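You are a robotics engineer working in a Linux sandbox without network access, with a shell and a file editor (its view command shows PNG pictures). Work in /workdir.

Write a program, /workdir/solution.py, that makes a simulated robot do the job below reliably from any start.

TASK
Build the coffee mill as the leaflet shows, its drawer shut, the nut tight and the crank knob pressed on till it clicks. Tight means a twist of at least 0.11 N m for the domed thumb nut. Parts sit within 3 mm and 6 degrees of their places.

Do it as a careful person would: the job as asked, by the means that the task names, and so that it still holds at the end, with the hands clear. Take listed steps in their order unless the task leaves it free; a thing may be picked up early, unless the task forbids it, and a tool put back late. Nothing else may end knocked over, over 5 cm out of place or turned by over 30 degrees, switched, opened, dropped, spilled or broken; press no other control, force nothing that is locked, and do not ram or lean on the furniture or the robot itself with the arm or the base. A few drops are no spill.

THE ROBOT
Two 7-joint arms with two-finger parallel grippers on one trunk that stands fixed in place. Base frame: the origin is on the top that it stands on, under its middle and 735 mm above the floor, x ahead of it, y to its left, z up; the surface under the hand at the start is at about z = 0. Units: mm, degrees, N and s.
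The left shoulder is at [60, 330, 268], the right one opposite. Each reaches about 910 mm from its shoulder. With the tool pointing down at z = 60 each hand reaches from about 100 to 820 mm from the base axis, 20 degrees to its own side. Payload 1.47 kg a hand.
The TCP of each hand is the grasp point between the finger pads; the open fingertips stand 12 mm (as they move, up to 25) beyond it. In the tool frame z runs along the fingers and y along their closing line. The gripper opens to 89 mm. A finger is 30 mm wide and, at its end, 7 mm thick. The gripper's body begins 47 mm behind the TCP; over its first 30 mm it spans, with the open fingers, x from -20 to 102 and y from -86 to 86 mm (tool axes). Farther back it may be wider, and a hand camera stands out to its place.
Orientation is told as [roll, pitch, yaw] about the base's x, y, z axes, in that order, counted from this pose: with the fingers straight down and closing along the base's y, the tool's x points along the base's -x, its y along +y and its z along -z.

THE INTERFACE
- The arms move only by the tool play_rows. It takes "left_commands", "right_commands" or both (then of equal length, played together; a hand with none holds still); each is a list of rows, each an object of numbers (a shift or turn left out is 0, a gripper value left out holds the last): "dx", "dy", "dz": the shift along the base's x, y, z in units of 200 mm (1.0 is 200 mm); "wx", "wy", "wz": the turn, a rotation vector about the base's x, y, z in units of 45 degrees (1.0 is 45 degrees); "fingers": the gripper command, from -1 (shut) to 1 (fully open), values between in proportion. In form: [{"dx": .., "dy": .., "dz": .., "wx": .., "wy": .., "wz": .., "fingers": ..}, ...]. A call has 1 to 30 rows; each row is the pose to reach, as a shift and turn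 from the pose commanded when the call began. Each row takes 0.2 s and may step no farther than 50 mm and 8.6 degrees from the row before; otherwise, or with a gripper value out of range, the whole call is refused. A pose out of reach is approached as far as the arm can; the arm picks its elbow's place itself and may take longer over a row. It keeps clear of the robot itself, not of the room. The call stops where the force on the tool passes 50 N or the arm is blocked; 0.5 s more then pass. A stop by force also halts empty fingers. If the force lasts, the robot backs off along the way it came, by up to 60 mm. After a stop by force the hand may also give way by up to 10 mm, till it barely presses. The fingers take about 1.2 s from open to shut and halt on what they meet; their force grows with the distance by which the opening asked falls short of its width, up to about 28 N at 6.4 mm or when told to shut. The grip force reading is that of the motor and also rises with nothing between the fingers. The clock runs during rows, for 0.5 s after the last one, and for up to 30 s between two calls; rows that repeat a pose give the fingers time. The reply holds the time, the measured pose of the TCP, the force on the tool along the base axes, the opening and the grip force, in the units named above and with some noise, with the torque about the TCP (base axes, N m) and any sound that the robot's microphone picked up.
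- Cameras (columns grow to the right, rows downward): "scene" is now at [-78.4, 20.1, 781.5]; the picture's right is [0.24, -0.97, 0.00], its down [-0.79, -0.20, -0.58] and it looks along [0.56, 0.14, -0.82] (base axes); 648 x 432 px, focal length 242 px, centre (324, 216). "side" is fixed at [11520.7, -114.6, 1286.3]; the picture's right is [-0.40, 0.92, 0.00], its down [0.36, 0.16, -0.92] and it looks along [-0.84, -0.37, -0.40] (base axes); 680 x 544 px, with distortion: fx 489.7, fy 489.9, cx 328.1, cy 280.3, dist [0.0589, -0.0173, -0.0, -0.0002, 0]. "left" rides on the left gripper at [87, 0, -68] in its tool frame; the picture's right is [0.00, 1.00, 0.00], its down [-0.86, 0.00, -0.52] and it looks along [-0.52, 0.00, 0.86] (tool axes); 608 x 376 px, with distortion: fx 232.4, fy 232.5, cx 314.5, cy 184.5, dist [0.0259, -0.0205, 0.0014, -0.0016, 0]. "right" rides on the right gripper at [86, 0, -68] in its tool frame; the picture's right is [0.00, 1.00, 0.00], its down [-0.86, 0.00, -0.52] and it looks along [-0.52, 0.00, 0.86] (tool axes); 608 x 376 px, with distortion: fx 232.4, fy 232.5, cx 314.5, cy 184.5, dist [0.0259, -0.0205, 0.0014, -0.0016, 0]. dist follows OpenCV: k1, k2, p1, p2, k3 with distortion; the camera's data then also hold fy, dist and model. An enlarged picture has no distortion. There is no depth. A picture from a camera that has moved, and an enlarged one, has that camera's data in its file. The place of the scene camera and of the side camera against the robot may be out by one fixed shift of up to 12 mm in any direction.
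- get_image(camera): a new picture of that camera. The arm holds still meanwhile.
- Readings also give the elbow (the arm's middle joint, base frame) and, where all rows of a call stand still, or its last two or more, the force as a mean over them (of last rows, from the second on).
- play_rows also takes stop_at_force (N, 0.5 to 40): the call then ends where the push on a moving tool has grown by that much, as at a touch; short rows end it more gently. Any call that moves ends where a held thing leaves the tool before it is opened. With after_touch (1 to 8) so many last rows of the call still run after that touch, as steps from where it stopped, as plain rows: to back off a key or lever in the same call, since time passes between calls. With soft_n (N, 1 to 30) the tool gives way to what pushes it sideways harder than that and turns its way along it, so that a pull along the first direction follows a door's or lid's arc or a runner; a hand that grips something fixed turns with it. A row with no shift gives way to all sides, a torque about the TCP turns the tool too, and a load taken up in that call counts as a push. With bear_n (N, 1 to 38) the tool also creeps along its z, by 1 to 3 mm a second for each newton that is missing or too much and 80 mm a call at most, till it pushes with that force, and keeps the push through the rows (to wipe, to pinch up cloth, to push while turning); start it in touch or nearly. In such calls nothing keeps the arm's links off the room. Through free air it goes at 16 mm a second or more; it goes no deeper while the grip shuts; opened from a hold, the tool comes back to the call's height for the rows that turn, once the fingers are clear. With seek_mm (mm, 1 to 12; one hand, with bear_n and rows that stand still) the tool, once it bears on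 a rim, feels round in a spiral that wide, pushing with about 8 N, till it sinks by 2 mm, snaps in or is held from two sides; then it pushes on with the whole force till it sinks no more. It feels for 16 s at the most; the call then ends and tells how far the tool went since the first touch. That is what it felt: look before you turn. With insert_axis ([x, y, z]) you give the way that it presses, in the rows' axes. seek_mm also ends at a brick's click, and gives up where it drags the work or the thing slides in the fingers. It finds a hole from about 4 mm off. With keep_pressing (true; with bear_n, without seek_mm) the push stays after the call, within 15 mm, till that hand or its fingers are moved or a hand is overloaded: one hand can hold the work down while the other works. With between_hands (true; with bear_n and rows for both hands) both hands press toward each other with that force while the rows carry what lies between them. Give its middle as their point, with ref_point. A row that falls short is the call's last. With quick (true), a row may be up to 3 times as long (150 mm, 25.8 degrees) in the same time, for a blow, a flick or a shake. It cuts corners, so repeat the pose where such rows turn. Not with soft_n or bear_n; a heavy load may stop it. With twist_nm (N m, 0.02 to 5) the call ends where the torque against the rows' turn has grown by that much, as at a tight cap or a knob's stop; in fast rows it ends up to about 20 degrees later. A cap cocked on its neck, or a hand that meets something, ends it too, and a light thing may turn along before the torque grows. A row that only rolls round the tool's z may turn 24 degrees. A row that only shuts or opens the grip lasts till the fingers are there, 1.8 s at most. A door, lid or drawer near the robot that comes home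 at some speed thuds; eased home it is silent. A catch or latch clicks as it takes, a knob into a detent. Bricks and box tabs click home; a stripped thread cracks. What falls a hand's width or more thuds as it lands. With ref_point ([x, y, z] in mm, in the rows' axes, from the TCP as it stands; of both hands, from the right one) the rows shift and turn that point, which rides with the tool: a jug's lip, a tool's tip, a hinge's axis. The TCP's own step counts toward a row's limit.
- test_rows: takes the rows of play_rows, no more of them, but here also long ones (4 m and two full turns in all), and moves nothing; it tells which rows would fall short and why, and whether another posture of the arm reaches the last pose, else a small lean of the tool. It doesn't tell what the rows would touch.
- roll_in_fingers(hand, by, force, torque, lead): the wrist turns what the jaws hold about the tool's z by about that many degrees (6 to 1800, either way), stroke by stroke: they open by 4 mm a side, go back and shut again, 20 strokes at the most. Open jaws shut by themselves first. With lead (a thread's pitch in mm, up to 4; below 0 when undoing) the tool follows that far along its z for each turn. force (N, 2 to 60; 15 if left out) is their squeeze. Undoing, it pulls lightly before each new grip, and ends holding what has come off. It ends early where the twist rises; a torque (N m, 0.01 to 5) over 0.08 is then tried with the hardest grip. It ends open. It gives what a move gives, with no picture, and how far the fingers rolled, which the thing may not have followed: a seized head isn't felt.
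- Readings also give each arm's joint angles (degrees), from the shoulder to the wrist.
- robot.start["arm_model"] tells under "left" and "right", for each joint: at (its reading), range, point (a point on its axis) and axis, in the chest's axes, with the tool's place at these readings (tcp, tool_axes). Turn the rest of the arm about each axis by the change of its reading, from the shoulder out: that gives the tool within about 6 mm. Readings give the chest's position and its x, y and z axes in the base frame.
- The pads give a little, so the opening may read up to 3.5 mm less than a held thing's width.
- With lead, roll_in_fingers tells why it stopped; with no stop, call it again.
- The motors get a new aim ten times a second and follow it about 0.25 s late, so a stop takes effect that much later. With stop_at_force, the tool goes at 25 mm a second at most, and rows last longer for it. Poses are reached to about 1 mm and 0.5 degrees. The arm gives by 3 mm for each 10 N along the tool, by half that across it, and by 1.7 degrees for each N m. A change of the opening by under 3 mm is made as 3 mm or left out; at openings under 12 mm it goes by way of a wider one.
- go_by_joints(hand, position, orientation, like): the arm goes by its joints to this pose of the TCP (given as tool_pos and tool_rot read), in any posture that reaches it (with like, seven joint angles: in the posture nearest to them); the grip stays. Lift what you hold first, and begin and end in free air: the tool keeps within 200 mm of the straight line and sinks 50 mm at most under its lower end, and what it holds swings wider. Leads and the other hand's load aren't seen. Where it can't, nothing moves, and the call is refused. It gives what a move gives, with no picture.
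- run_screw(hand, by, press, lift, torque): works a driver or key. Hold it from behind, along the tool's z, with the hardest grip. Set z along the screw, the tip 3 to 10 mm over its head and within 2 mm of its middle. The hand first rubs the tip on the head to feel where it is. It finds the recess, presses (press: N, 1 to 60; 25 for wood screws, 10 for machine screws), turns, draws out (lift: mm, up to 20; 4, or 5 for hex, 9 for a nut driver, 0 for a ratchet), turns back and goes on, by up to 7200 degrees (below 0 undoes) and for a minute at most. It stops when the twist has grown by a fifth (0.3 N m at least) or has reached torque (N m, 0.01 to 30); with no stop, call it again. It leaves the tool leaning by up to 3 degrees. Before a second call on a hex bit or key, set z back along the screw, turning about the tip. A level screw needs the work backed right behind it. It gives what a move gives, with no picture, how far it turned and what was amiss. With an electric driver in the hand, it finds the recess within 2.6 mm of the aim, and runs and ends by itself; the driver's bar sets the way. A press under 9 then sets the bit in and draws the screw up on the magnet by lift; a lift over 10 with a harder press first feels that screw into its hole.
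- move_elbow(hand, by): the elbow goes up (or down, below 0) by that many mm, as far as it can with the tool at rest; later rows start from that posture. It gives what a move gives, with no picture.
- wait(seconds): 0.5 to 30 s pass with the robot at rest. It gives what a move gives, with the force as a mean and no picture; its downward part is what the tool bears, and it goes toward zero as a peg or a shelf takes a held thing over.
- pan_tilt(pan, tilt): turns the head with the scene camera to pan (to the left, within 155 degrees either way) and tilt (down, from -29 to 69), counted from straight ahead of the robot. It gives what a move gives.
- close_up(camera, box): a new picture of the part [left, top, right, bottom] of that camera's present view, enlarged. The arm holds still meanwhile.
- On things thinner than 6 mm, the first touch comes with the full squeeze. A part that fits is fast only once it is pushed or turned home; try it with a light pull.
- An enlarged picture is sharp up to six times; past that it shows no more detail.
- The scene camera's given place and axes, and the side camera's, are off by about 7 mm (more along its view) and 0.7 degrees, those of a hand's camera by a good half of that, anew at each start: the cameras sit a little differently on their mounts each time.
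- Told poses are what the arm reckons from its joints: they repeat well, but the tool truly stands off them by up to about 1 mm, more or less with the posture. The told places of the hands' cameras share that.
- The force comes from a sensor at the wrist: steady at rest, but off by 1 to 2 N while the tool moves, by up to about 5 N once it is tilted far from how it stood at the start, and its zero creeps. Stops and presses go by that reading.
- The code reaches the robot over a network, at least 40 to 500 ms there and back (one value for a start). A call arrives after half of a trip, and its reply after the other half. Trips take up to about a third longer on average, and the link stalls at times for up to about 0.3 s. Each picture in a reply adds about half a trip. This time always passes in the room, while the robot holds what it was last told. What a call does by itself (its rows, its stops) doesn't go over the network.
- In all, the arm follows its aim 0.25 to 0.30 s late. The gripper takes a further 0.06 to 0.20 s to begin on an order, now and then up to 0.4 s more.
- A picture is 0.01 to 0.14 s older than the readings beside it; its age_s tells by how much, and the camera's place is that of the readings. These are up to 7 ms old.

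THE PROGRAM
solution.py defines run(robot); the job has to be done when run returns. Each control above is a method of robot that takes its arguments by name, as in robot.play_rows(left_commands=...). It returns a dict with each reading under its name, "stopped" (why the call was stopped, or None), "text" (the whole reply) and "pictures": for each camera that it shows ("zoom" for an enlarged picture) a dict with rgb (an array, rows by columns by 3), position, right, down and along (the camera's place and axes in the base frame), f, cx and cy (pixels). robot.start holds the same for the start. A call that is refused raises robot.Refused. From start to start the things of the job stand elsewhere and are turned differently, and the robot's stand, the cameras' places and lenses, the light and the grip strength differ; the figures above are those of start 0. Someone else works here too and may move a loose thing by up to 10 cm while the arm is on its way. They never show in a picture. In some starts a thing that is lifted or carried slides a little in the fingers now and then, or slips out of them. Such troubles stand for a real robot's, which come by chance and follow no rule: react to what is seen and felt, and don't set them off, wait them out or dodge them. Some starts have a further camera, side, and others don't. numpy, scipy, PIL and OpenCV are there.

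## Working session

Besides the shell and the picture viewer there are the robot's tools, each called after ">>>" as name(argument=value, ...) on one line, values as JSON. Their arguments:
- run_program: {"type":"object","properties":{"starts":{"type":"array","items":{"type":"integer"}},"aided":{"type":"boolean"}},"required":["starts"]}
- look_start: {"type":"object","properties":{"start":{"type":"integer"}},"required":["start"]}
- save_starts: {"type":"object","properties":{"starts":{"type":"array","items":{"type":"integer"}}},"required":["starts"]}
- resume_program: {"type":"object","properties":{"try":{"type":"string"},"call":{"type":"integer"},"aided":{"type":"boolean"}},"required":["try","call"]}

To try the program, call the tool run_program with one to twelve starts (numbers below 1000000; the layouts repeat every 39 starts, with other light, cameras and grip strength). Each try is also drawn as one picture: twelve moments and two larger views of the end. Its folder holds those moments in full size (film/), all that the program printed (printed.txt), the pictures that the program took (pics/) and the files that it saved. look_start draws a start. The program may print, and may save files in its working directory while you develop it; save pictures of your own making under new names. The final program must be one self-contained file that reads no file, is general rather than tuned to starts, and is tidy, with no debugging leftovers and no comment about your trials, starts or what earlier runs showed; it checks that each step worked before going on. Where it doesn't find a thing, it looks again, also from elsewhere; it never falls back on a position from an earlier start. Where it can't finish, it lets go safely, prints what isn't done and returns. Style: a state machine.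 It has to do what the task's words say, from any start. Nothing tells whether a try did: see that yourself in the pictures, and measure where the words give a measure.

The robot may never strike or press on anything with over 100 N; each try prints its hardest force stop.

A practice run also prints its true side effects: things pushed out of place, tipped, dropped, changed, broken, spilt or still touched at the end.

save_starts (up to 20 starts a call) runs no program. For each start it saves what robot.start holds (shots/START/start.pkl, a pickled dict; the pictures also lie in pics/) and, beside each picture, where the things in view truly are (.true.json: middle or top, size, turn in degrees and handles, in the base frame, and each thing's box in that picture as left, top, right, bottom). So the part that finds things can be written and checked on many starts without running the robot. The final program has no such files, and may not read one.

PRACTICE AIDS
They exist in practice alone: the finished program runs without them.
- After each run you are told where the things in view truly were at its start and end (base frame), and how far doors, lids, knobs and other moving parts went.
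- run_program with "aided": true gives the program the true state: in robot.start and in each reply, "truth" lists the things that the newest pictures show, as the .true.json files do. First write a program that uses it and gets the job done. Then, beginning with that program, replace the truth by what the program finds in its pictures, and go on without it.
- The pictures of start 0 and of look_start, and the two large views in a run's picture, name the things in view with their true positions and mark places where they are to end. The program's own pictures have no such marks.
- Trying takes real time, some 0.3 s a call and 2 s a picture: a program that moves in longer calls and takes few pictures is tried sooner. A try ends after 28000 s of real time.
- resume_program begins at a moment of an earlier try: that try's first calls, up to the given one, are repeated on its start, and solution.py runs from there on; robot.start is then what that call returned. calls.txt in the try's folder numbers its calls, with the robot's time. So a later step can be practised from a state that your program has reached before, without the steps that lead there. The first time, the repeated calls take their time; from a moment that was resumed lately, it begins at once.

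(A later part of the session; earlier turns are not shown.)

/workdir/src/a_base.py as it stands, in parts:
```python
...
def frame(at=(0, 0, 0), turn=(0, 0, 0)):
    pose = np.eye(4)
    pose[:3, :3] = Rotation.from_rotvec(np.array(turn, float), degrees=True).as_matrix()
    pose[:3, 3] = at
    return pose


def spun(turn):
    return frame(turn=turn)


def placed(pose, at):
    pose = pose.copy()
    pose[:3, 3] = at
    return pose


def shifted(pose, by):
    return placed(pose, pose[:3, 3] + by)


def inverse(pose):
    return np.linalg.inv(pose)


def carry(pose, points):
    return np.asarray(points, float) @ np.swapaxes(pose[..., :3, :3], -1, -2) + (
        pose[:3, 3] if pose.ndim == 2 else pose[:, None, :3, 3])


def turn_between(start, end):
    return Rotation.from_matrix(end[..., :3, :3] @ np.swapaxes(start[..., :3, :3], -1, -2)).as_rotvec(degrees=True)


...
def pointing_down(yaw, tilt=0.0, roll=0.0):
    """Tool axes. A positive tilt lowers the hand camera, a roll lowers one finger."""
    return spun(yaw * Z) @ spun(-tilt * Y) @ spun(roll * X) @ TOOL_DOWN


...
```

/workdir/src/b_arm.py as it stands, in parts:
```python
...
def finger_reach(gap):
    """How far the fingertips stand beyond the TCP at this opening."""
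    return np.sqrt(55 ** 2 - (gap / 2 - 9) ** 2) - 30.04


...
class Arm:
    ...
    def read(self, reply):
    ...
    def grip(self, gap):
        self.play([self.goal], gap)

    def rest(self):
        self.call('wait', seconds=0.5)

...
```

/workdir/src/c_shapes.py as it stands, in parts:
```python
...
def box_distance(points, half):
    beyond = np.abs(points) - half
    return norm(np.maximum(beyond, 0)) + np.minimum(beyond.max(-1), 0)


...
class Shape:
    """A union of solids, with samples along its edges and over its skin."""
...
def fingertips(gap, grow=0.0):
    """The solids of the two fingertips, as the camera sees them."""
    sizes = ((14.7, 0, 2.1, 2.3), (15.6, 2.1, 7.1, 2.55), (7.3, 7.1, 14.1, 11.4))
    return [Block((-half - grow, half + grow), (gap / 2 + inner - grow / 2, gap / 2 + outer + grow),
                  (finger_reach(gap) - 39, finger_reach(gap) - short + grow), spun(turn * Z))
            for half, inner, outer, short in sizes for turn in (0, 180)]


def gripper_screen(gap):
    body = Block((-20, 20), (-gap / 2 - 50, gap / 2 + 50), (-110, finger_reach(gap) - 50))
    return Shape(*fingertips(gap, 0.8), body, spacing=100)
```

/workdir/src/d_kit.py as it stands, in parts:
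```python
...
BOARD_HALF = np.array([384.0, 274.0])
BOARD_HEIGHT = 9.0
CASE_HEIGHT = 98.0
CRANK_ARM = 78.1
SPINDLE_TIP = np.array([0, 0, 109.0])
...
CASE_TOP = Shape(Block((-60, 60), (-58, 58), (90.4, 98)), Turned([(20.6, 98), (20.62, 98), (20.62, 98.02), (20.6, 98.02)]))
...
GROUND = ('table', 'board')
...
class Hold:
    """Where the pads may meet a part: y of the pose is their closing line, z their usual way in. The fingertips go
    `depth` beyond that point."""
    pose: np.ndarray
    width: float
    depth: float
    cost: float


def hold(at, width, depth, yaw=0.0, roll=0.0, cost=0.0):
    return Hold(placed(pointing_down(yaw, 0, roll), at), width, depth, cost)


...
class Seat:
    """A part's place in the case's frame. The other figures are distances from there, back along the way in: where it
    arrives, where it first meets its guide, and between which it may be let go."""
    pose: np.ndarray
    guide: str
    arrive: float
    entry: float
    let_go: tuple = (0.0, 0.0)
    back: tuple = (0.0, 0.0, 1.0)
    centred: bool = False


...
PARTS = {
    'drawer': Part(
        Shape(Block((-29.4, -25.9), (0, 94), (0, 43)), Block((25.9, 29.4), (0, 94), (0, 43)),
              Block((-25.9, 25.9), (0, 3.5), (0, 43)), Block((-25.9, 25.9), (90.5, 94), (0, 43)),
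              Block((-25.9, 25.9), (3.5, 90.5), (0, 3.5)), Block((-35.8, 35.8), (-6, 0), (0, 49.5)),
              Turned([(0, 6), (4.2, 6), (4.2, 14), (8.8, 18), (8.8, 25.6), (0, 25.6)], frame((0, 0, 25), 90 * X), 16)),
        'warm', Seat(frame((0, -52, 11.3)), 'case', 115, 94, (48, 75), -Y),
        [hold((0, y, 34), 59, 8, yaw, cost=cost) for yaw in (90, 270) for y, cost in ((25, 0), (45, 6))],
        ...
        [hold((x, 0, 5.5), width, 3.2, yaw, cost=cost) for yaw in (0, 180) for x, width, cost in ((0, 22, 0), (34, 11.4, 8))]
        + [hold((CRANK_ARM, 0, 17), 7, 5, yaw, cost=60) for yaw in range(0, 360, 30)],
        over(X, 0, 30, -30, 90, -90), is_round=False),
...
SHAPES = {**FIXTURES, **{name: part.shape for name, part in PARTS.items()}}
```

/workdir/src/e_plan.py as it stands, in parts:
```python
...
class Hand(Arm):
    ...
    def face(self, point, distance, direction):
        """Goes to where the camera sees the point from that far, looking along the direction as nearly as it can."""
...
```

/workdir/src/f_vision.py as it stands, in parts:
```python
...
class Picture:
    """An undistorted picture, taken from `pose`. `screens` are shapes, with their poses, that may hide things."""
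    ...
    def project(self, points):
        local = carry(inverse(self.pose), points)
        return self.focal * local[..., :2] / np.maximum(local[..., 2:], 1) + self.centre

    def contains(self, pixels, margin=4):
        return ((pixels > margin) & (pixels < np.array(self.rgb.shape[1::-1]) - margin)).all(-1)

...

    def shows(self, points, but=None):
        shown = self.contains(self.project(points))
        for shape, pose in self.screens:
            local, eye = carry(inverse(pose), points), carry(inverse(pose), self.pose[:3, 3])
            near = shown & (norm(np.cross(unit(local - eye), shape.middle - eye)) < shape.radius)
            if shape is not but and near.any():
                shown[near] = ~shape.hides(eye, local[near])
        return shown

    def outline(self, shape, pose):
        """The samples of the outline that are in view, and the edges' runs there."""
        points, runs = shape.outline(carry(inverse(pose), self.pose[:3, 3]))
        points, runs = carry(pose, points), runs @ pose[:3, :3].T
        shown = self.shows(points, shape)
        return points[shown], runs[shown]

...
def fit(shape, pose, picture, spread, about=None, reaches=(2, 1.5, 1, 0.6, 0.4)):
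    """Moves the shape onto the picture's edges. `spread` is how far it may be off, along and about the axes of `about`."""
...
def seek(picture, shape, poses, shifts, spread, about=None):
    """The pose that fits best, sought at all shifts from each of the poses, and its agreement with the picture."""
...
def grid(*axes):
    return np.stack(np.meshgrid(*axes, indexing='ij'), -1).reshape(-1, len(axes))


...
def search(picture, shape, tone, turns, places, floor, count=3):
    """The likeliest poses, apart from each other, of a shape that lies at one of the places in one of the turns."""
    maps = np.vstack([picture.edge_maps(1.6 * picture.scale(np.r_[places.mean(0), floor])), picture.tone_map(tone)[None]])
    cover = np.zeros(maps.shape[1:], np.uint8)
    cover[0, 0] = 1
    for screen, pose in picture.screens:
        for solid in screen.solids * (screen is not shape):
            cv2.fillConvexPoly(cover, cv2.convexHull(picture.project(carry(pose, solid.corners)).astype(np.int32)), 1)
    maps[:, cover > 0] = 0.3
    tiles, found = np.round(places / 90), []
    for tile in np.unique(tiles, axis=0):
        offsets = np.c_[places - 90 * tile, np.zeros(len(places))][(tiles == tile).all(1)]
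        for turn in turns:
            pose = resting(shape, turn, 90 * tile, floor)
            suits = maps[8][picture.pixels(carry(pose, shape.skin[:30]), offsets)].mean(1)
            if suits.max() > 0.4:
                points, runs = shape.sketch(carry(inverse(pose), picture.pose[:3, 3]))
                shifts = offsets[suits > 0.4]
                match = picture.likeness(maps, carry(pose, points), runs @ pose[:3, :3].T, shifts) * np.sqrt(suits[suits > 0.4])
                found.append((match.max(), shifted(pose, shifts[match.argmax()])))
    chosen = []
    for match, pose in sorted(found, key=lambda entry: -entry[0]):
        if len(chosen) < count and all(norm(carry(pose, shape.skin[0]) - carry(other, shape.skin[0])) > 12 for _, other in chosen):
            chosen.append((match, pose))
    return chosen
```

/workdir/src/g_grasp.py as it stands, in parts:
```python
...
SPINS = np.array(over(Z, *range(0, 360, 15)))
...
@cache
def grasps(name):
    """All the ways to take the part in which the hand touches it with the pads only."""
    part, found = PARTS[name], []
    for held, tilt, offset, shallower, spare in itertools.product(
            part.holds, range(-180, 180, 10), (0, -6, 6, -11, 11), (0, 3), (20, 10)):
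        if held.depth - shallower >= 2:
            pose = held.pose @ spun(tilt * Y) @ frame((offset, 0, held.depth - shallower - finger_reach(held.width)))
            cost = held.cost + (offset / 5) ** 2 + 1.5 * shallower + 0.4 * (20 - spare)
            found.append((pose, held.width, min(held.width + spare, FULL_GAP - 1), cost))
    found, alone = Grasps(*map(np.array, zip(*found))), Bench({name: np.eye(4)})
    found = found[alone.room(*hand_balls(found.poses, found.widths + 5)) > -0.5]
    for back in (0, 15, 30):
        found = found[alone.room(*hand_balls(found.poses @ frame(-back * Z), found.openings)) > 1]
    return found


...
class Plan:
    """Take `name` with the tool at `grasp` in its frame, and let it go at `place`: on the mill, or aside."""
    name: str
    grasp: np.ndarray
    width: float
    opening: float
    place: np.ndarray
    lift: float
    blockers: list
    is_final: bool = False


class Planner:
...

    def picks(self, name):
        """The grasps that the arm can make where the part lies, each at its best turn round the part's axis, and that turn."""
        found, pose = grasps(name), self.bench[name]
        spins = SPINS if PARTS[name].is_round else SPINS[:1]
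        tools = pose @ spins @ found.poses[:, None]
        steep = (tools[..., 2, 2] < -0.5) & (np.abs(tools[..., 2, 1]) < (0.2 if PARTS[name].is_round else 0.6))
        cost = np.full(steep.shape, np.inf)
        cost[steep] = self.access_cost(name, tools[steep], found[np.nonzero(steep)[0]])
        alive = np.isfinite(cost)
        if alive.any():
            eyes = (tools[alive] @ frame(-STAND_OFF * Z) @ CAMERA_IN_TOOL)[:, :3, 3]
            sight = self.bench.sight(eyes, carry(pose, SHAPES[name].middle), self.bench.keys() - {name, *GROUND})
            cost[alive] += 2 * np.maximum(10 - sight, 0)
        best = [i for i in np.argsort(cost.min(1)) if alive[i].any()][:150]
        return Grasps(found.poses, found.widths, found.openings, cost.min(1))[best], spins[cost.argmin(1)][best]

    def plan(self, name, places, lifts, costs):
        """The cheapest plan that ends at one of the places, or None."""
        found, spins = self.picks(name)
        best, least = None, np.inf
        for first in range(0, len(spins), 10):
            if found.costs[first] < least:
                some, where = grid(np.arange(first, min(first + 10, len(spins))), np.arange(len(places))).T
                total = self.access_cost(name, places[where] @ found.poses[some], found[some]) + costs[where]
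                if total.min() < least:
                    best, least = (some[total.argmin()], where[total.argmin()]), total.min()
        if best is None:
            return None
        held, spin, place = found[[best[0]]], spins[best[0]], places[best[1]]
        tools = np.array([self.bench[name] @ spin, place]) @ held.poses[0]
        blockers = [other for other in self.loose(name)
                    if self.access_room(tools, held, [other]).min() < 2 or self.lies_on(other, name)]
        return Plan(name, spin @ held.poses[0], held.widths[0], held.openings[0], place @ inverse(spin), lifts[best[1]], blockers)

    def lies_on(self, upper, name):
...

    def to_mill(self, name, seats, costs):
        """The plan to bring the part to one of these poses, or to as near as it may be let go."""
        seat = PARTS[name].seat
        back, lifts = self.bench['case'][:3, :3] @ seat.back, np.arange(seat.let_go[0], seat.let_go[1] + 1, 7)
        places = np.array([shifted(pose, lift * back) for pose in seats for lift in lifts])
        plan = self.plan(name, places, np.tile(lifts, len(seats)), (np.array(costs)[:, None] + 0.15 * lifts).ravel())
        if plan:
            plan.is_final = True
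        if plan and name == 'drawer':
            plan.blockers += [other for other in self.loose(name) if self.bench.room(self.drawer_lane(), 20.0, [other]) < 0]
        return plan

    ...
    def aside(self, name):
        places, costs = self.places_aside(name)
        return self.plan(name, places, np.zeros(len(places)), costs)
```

```bash
cd /workdir; cat > dev/ed.py <<'E'
def sub(f,a,b,n=1):
    f='/workdir/src/'+f if '/' not in f else f
    s=open(f).read(); assert s.count(a)>=1,(f,a); assert n==0 or s.count(a)==1,('several',f,a); open(f,'w').write(s.replace(a,b))
E
python3 - <<'E'
exec(open('/workdir/dev/ed.py').read())
sub('d_kit.py','''    `depth` beyond that point."""
    pose: np.ndarray
    width: float
    depth: float
    cost: float


def hold(at, width, depth, yaw=0.0, roll=0.0, cost=0.0):
    return Hold(placed(pointing_down(yaw, 0, roll), at), width, depth, cost)
''','''    `depth` beyond that point. A hold that is not firm only serves to move the part about."""
    pose: np.ndarray
    width: float
    depth: float
    cost: float
    is_firm: bool


def hold(at, width, depth, yaw=0.0, roll=0.0, cost=0.0, is_firm=True):
    return Hold(placed(pointing_down(yaw, 0, roll), at), width, depth, cost, is_firm)
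''')
sub('d_kit.py','yaw, cost=60)','yaw, cost=20, is_firm=False)')
sub('g_grasp.py','''def grasps(name):''','''def grasps(name, firmly):''')
sub('g_grasp.py','''        if held.depth - shallower >= 2:''','''        if held.depth - shallower >= 2 and (held.is_firm or not firmly):''')
sub('g_grasp.py','''    def picks(self, name):''','''    def picks(self, name, firmly):''')
sub('g_grasp.py','grasps(name), self.bench[name]','grasps(name, firmly), self.bench[name]')
sub('g_grasp.py','''    def plan(self, name, places, lifts, costs):''','''    def plan(self, name, places, lifts, costs, is_final):''')
sub('g_grasp.py','self.picks(name)','self.picks(name, is_final)')
sub('g_grasp.py','''        return Plan(name, spin @ held.poses[0], held.widths[0], held.openings[0], place @ inverse(spin), lifts[best[1]], blockers)''',
'''        return Plan(name, spin @ held.poses[0], held.widths[0], held.openings[0], place @ inverse(spin), lifts[best[1]],
                    blockers, is_final)''')
sub('g_grasp.py','    is_final: bool = False\n','    is_final: bool\n')
sub('g_grasp.py','''        if plan:
            plan.is_final = True
''','')
sub('g_grasp.py','''    def to_mill(self, name, seats, costs):
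        """The plan to bring the part to one of these poses, or to as near as it may be let go."""
        seat = PARTS[name].seat
        back, lifts = self.bench['case'][:3, :3] @ seat.back, np.arange(seat.let_go[0], seat.let_go[1] + 1, 7)
        places = np.array([shifted(pose, lift * back) for pose in seats for lift in lifts])
        plan = self.plan(name, places, np.tile(lifts, len(seats)), (np.array(costs)[:, None] + 0.15 * lifts).ravel())
''','''    def to_mill(self, name, home):
        """The plan to bring the part to its home, or to as near as it may be let go."""
        seat, spins = PARTS[name].seat, SPINS if PARTS[name].is_round else SPINS[:1]
        lifts = np.arange(seat.let_go[0], seat.let_go[1] + 1, 7)
        places = np.array([home @ frame(lift * seat.back) @ spin for spin in spins for lift in lifts])
        lifts = np.tile(lifts, len(spins))
        plan = self.plan(name, places, lifts, seat.lift_cost * (lifts - lifts[0]), True)
''')
sub('g_grasp.py','np.zeros(len(places)), costs)','np.zeros(len(places)), costs, False)')
sub('d_kit.py','''    back: tuple = (0.0, 0.0, 1.0)
    centred: bool = False
''','''    lift_cost: float = 0.25
    centred: bool = False
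    is_level: bool = False

    @property
    def back(self):
        return -Y if self.is_level else Z
''')
sub('d_kit.py',"(48, 75), -Y)","(48, 69), 0.6, is_level=True)")
sub('d_kit.py','''arrives, where it first meets its guide, and between which it may be let go."""''','''arrives, where it first meets its guide, and between which it may be let go. A `centred` part sets the loose
    spindle upright on its way."""''')
sub('f_vision.py','''    def shows(self, points, but=None):''','''    def shows(self, points):''')
sub('f_vision.py','if shape is not but and near.any():','if near.any():')
sub('f_vision.py','self.shows(points, shape)','self.shows(points)')
sub('f_vision.py','for solid in screen.solids * (screen is not shape):','for solid in screen.solids:')
E
cat > src/h_look.py <<'E'


# ---------------------------------------------------------------- the hand camera

LYING = (3, 3, 0.1, 0.1, 0.1, 5)
LEANING = (4, 4, 5, 12, 12, 6)
VIEW_HEIGHT, VIEW_SIZE = 420.0, 460.0
SEARCH_ORDER = ('hopper', 'lid', 'drawer', 'crank', 'setting ring', 'knob', 'ring burr', 'cone', 'nut')
LANDMARKS = {'case': np.r_[grid((-58, 0, 58), (-56, 0, 56), [CASE_HEIGHT + 1])],
             'spindle': grid((-4, 4), [0], (93, 100, 107)), 'crank': grid((CRANK_ARM - 4, CRANK_ARM + 4), [0], (10, 17, 24))}


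def square(reach, step, height=0.0):
    """Shifts over a level square, and up and down by `height`."""
    steps, levels = (step * np.arange(-int(far / step), int(far / step) + 1) for far in (reach, height))
    return grid(steps, steps, levels)


def turned_about(pose, point, turn):
    return frame(point, turn) @ frame(-point) @ pose


def middle_of(name, pose):
    return carry(pose, SHAPES[name].middle)


def ways_to_lie(name, attitudes):
    part = PARTS[name]
    yaws = np.arange(0, 360, min(15, 330 / part.shape.radius))
    return [spun(yaw * Z) @ attitude for attitude in attitudes
            for yaw in (yaws[:1] if part.is_round and abs(attitude[2, 2]) > 0.999 else yaws)]


class Eye:
    """Finds and measures things with the camera on a hand."""

    def __init__(self, hand):
        self.hand, self.bench, self.mount = hand, hand.bench, CAMERA_IN_TOOL
        self.lens = hand.robot.start['pictures'][hand.side]

    def screens(self, but=()):
        hand = self.hand
        things = {**self.bench, **({hand.load: hand.pose @ hand.load_pose} if hand.load else {})}
        return [(gripper_screen(hand.gap), hand.pose)] + [
            (SHAPES[name], pose) for name, pose in things.items() if name not in (*GROUND, *but)]

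    def shoot(self, point, size, but=()):
        """An enlarged picture, `size` high, round the point. All known things but the named ones may hide others."""
        self.hand.rest()
        pose, limits = self.hand.pose @ self.mount, np.array(self.lens['rgb'].shape[1::-1])
        local = carry(inverse(pose), point)
        half = np.clip(self.lens['f'] * size / 2 / max(local[2], 1) / limits[1], 1 / 12, 1 / 2) * limits
        centre = np.clip(self.lens['f'] * local[:2] / max(local[2], 1) + (self.lens['cx'], self.lens['cy']), half, limits - half)
        box = np.r_[np.floor(centre - half), np.ceil(centre + half)].clip(0, np.tile(limits, 2))
        reply = self.hand.robot.close_up(camera=self.hand.side, box=box.astype(int).tolist())
        return Picture(reply['pictures']['zoom'], pose, self.screens(but))

    def calibrate(self):
        """Finds how the camera sits on the hand, from the fingertips in its picture; tells whether that was clear."""
        self.hand.grip(42)
        picture = self.shoot(carry(self.hand.pose, (finger_reach(42) - 10) * Z), 60)
        picture.pose, picture.screens = CAMERA_IN_TOOL, []
        shifts = square(11, 1.2, 18) @ CAMERA_IN_TOOL[:3, :3].T
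        pose, agreement = seek(picture, Shape(*fingertips(self.hand.gap)), [np.eye(4)], shifts, (5, 5, 5, 0.4, 0.4, 0.4), CAMERA_IN_TOOL)
        if agreement > 0.6:
            self.mount = inverse(pose) @ CAMERA_IN_TOOL
        return agreement > 0.6

    def case(self, reach, turn):
        """The case's pose, sought this far and this many degrees from where it was, and its agreement."""
        pose = self.bench['case']
        picture = self.shoot(carry(pose, CASE_HEIGHT * Z), 150 + 2 * reach, ['case'])
        poses = [pose @ spun(yaw * Z) for yaw in np.arange(-turn, turn + 1, 2)]
        return seek(picture, CASE_TOP, poses, square(reach, 1.2), (3, 3, 0.05, 0.05, 0.05, 3))

    def spindle(self, pose, play):
        """The spindle's pose as it stands on its collar, leaning by up to `play` at the tip, and its agreement."""
        picture = self.shoot(carry(pose, SPINDLE_TIP - 15 * Z), 50, ['spindle'])
        return seek_leaning(picture, SHAPES['spindle'], [pose @ spun(yaw * Z) for yaw in (0, 22.5, 45, 67.5)], play)

    def crank(self, pose, turn):
        """The crank's pose on the spindle, sought this many degrees either way, and its agreement."""
        picture = self.shoot(carry(pose, (40, 0, 8)), 110 + turn, ['crank'])
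        poses = [pose @ spun(yaw * Z) for yaw in np.arange(-turn, turn + 1, 1.5)]
        return seek(picture, SHAPES['crank'], poses, square(5, 1), (3, 3, 0.2, 1.5, 1.5, 3), pose)

    def load(self):
        """The pose of the held part in the tool frame, and its agreement."""
        hand, shape = self.hand, SHAPES[self.hand.load]
        pose, pads = hand.pose @ hand.load_pose, hand.pose @ frame((finger_reach(hand.gap) - 5) * Z)
        picture = self.shoot(middle_of(hand.load, pose), 2 * shape.radius + 16, [hand.load])
        poses = [turned_about(pose, pads[:3, 3], droop * pads[:3, 1]) for droop in (0, -5, 5, -10, 10, -16, 16)]
        shifts = grid(np.arange(-6, 6.1, 0.75), (-0.75, 0, 0.75), [0]) @ pads[:3, :3].T
        pose, agreement = seek(picture, shape, poses, shifts, (2, 0.5, 0.4, 1.5, 3, 1.5), placed(spun(turn_between(np.eye(4), pads)), pads[:3, 3]))
        return inverse(hand.pose) @ pose, agreement

    def seated(self, name, home):
        """The pose of a part on its way into this home, and its agreement."""
        seat, shape = PARTS[name].seat, SHAPES[name]
        picture = self.shoot(middle_of(name, home), 2 * shape.radius + 40, [name])
        shifts = (grid(np.arange(-2, 2.1), np.arange(-2, 2.1), [0])[:, [0, 2, 1] if seat.is_level else [0, 1, 2]][:, None]
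                  + np.arange(-1, seat.entry + 3)[:, None] * seat.back).reshape(-1, 3)
        return seek(picture, shape, [home], shifts @ home[:3, :3].T, (1.5, 1.5, 1.5, 2, 2, 2))

    def loose(self, name, pose, reach):
        """The pose of a part that lies about there, and its agreement."""
        part, middle = PARTS[name], middle_of(name, pose)
        picture = self.shoot(middle, 2 * (part.shape.radius + reach) + 6, [name])
        upright = part.is_round and abs(pose[2, 2]) > 0.999
        poses = [turned_about(pose, middle, yaw * Z) for yaw in ([0] if upright else np.arange(-4, 5) * min(5, 110 / part.shape.radius))]
        pose, agreement = seek(picture, part.looks, poses, square(reach, 1), LYING)
        leaning = fit(part.looks, pose, picture, LEANING, reaches=(4, 3, 2, 1.5, 1, 0.6, 0.4))
        return max((pose, agreement), (leaning, picture.agreement(part.looks, leaning) - 0.1), key=lambda entry: entry[1])

    def overview(self, point):
        self.hand.face(point, VIEW_HEIGHT, -Z)
        return self.shoot(point, VIEW_SIZE)

    def candidates(self, picture, name, attitudes):
        """Where the part may lie in this picture, the likeliest first."""
        part, board, found = PARTS[name], self.bench['board'], []
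        spots = grid(np.arange(-600, 600, 3), np.arange(-500, 400, 3), [0])
        on_board = box_distance(spots[:, :2], BOARD_HALF) < 10
        floors = [(carry(board, spots[on_board]), BOARD_HEIGHT)]
        if len(attitudes) > 1:
            floors += [(carry(board, spots[~on_board]), 0.0),
                       (carry(self.bench['case'], square(57, 3) + CASE_HEIGHT * Z), BOARD_HEIGHT + CASE_HEIGHT)]
        for places, floor in floors:
            places = places[picture.contains(picture.project(places)), :2]
            if len(places):
                found += search(picture, part.looks, part.tone, ways_to_lie(name, attitudes), places, floor, part.shape)
        return sorted(found, key=lambda entry: -entry[0])

    def share_in_view(self, tools, name):
        """How much of a guide the camera sees past the hand and its load, from each tool pose."""
        hand, marks = self.hand, carry(self.bench[name], LANDMARKS[name])
        view = Picture(self.lens, self.mount, [(gripper_screen(hand.gap), np.eye(4)), (SHAPES[hand.load], hand.load_pose)])
        return view.shows(carry(inverse(tools), marks).reshape(-1, 3)).reshape(len(tools), -1).mean(1)
E
```

```text
(no output)
```

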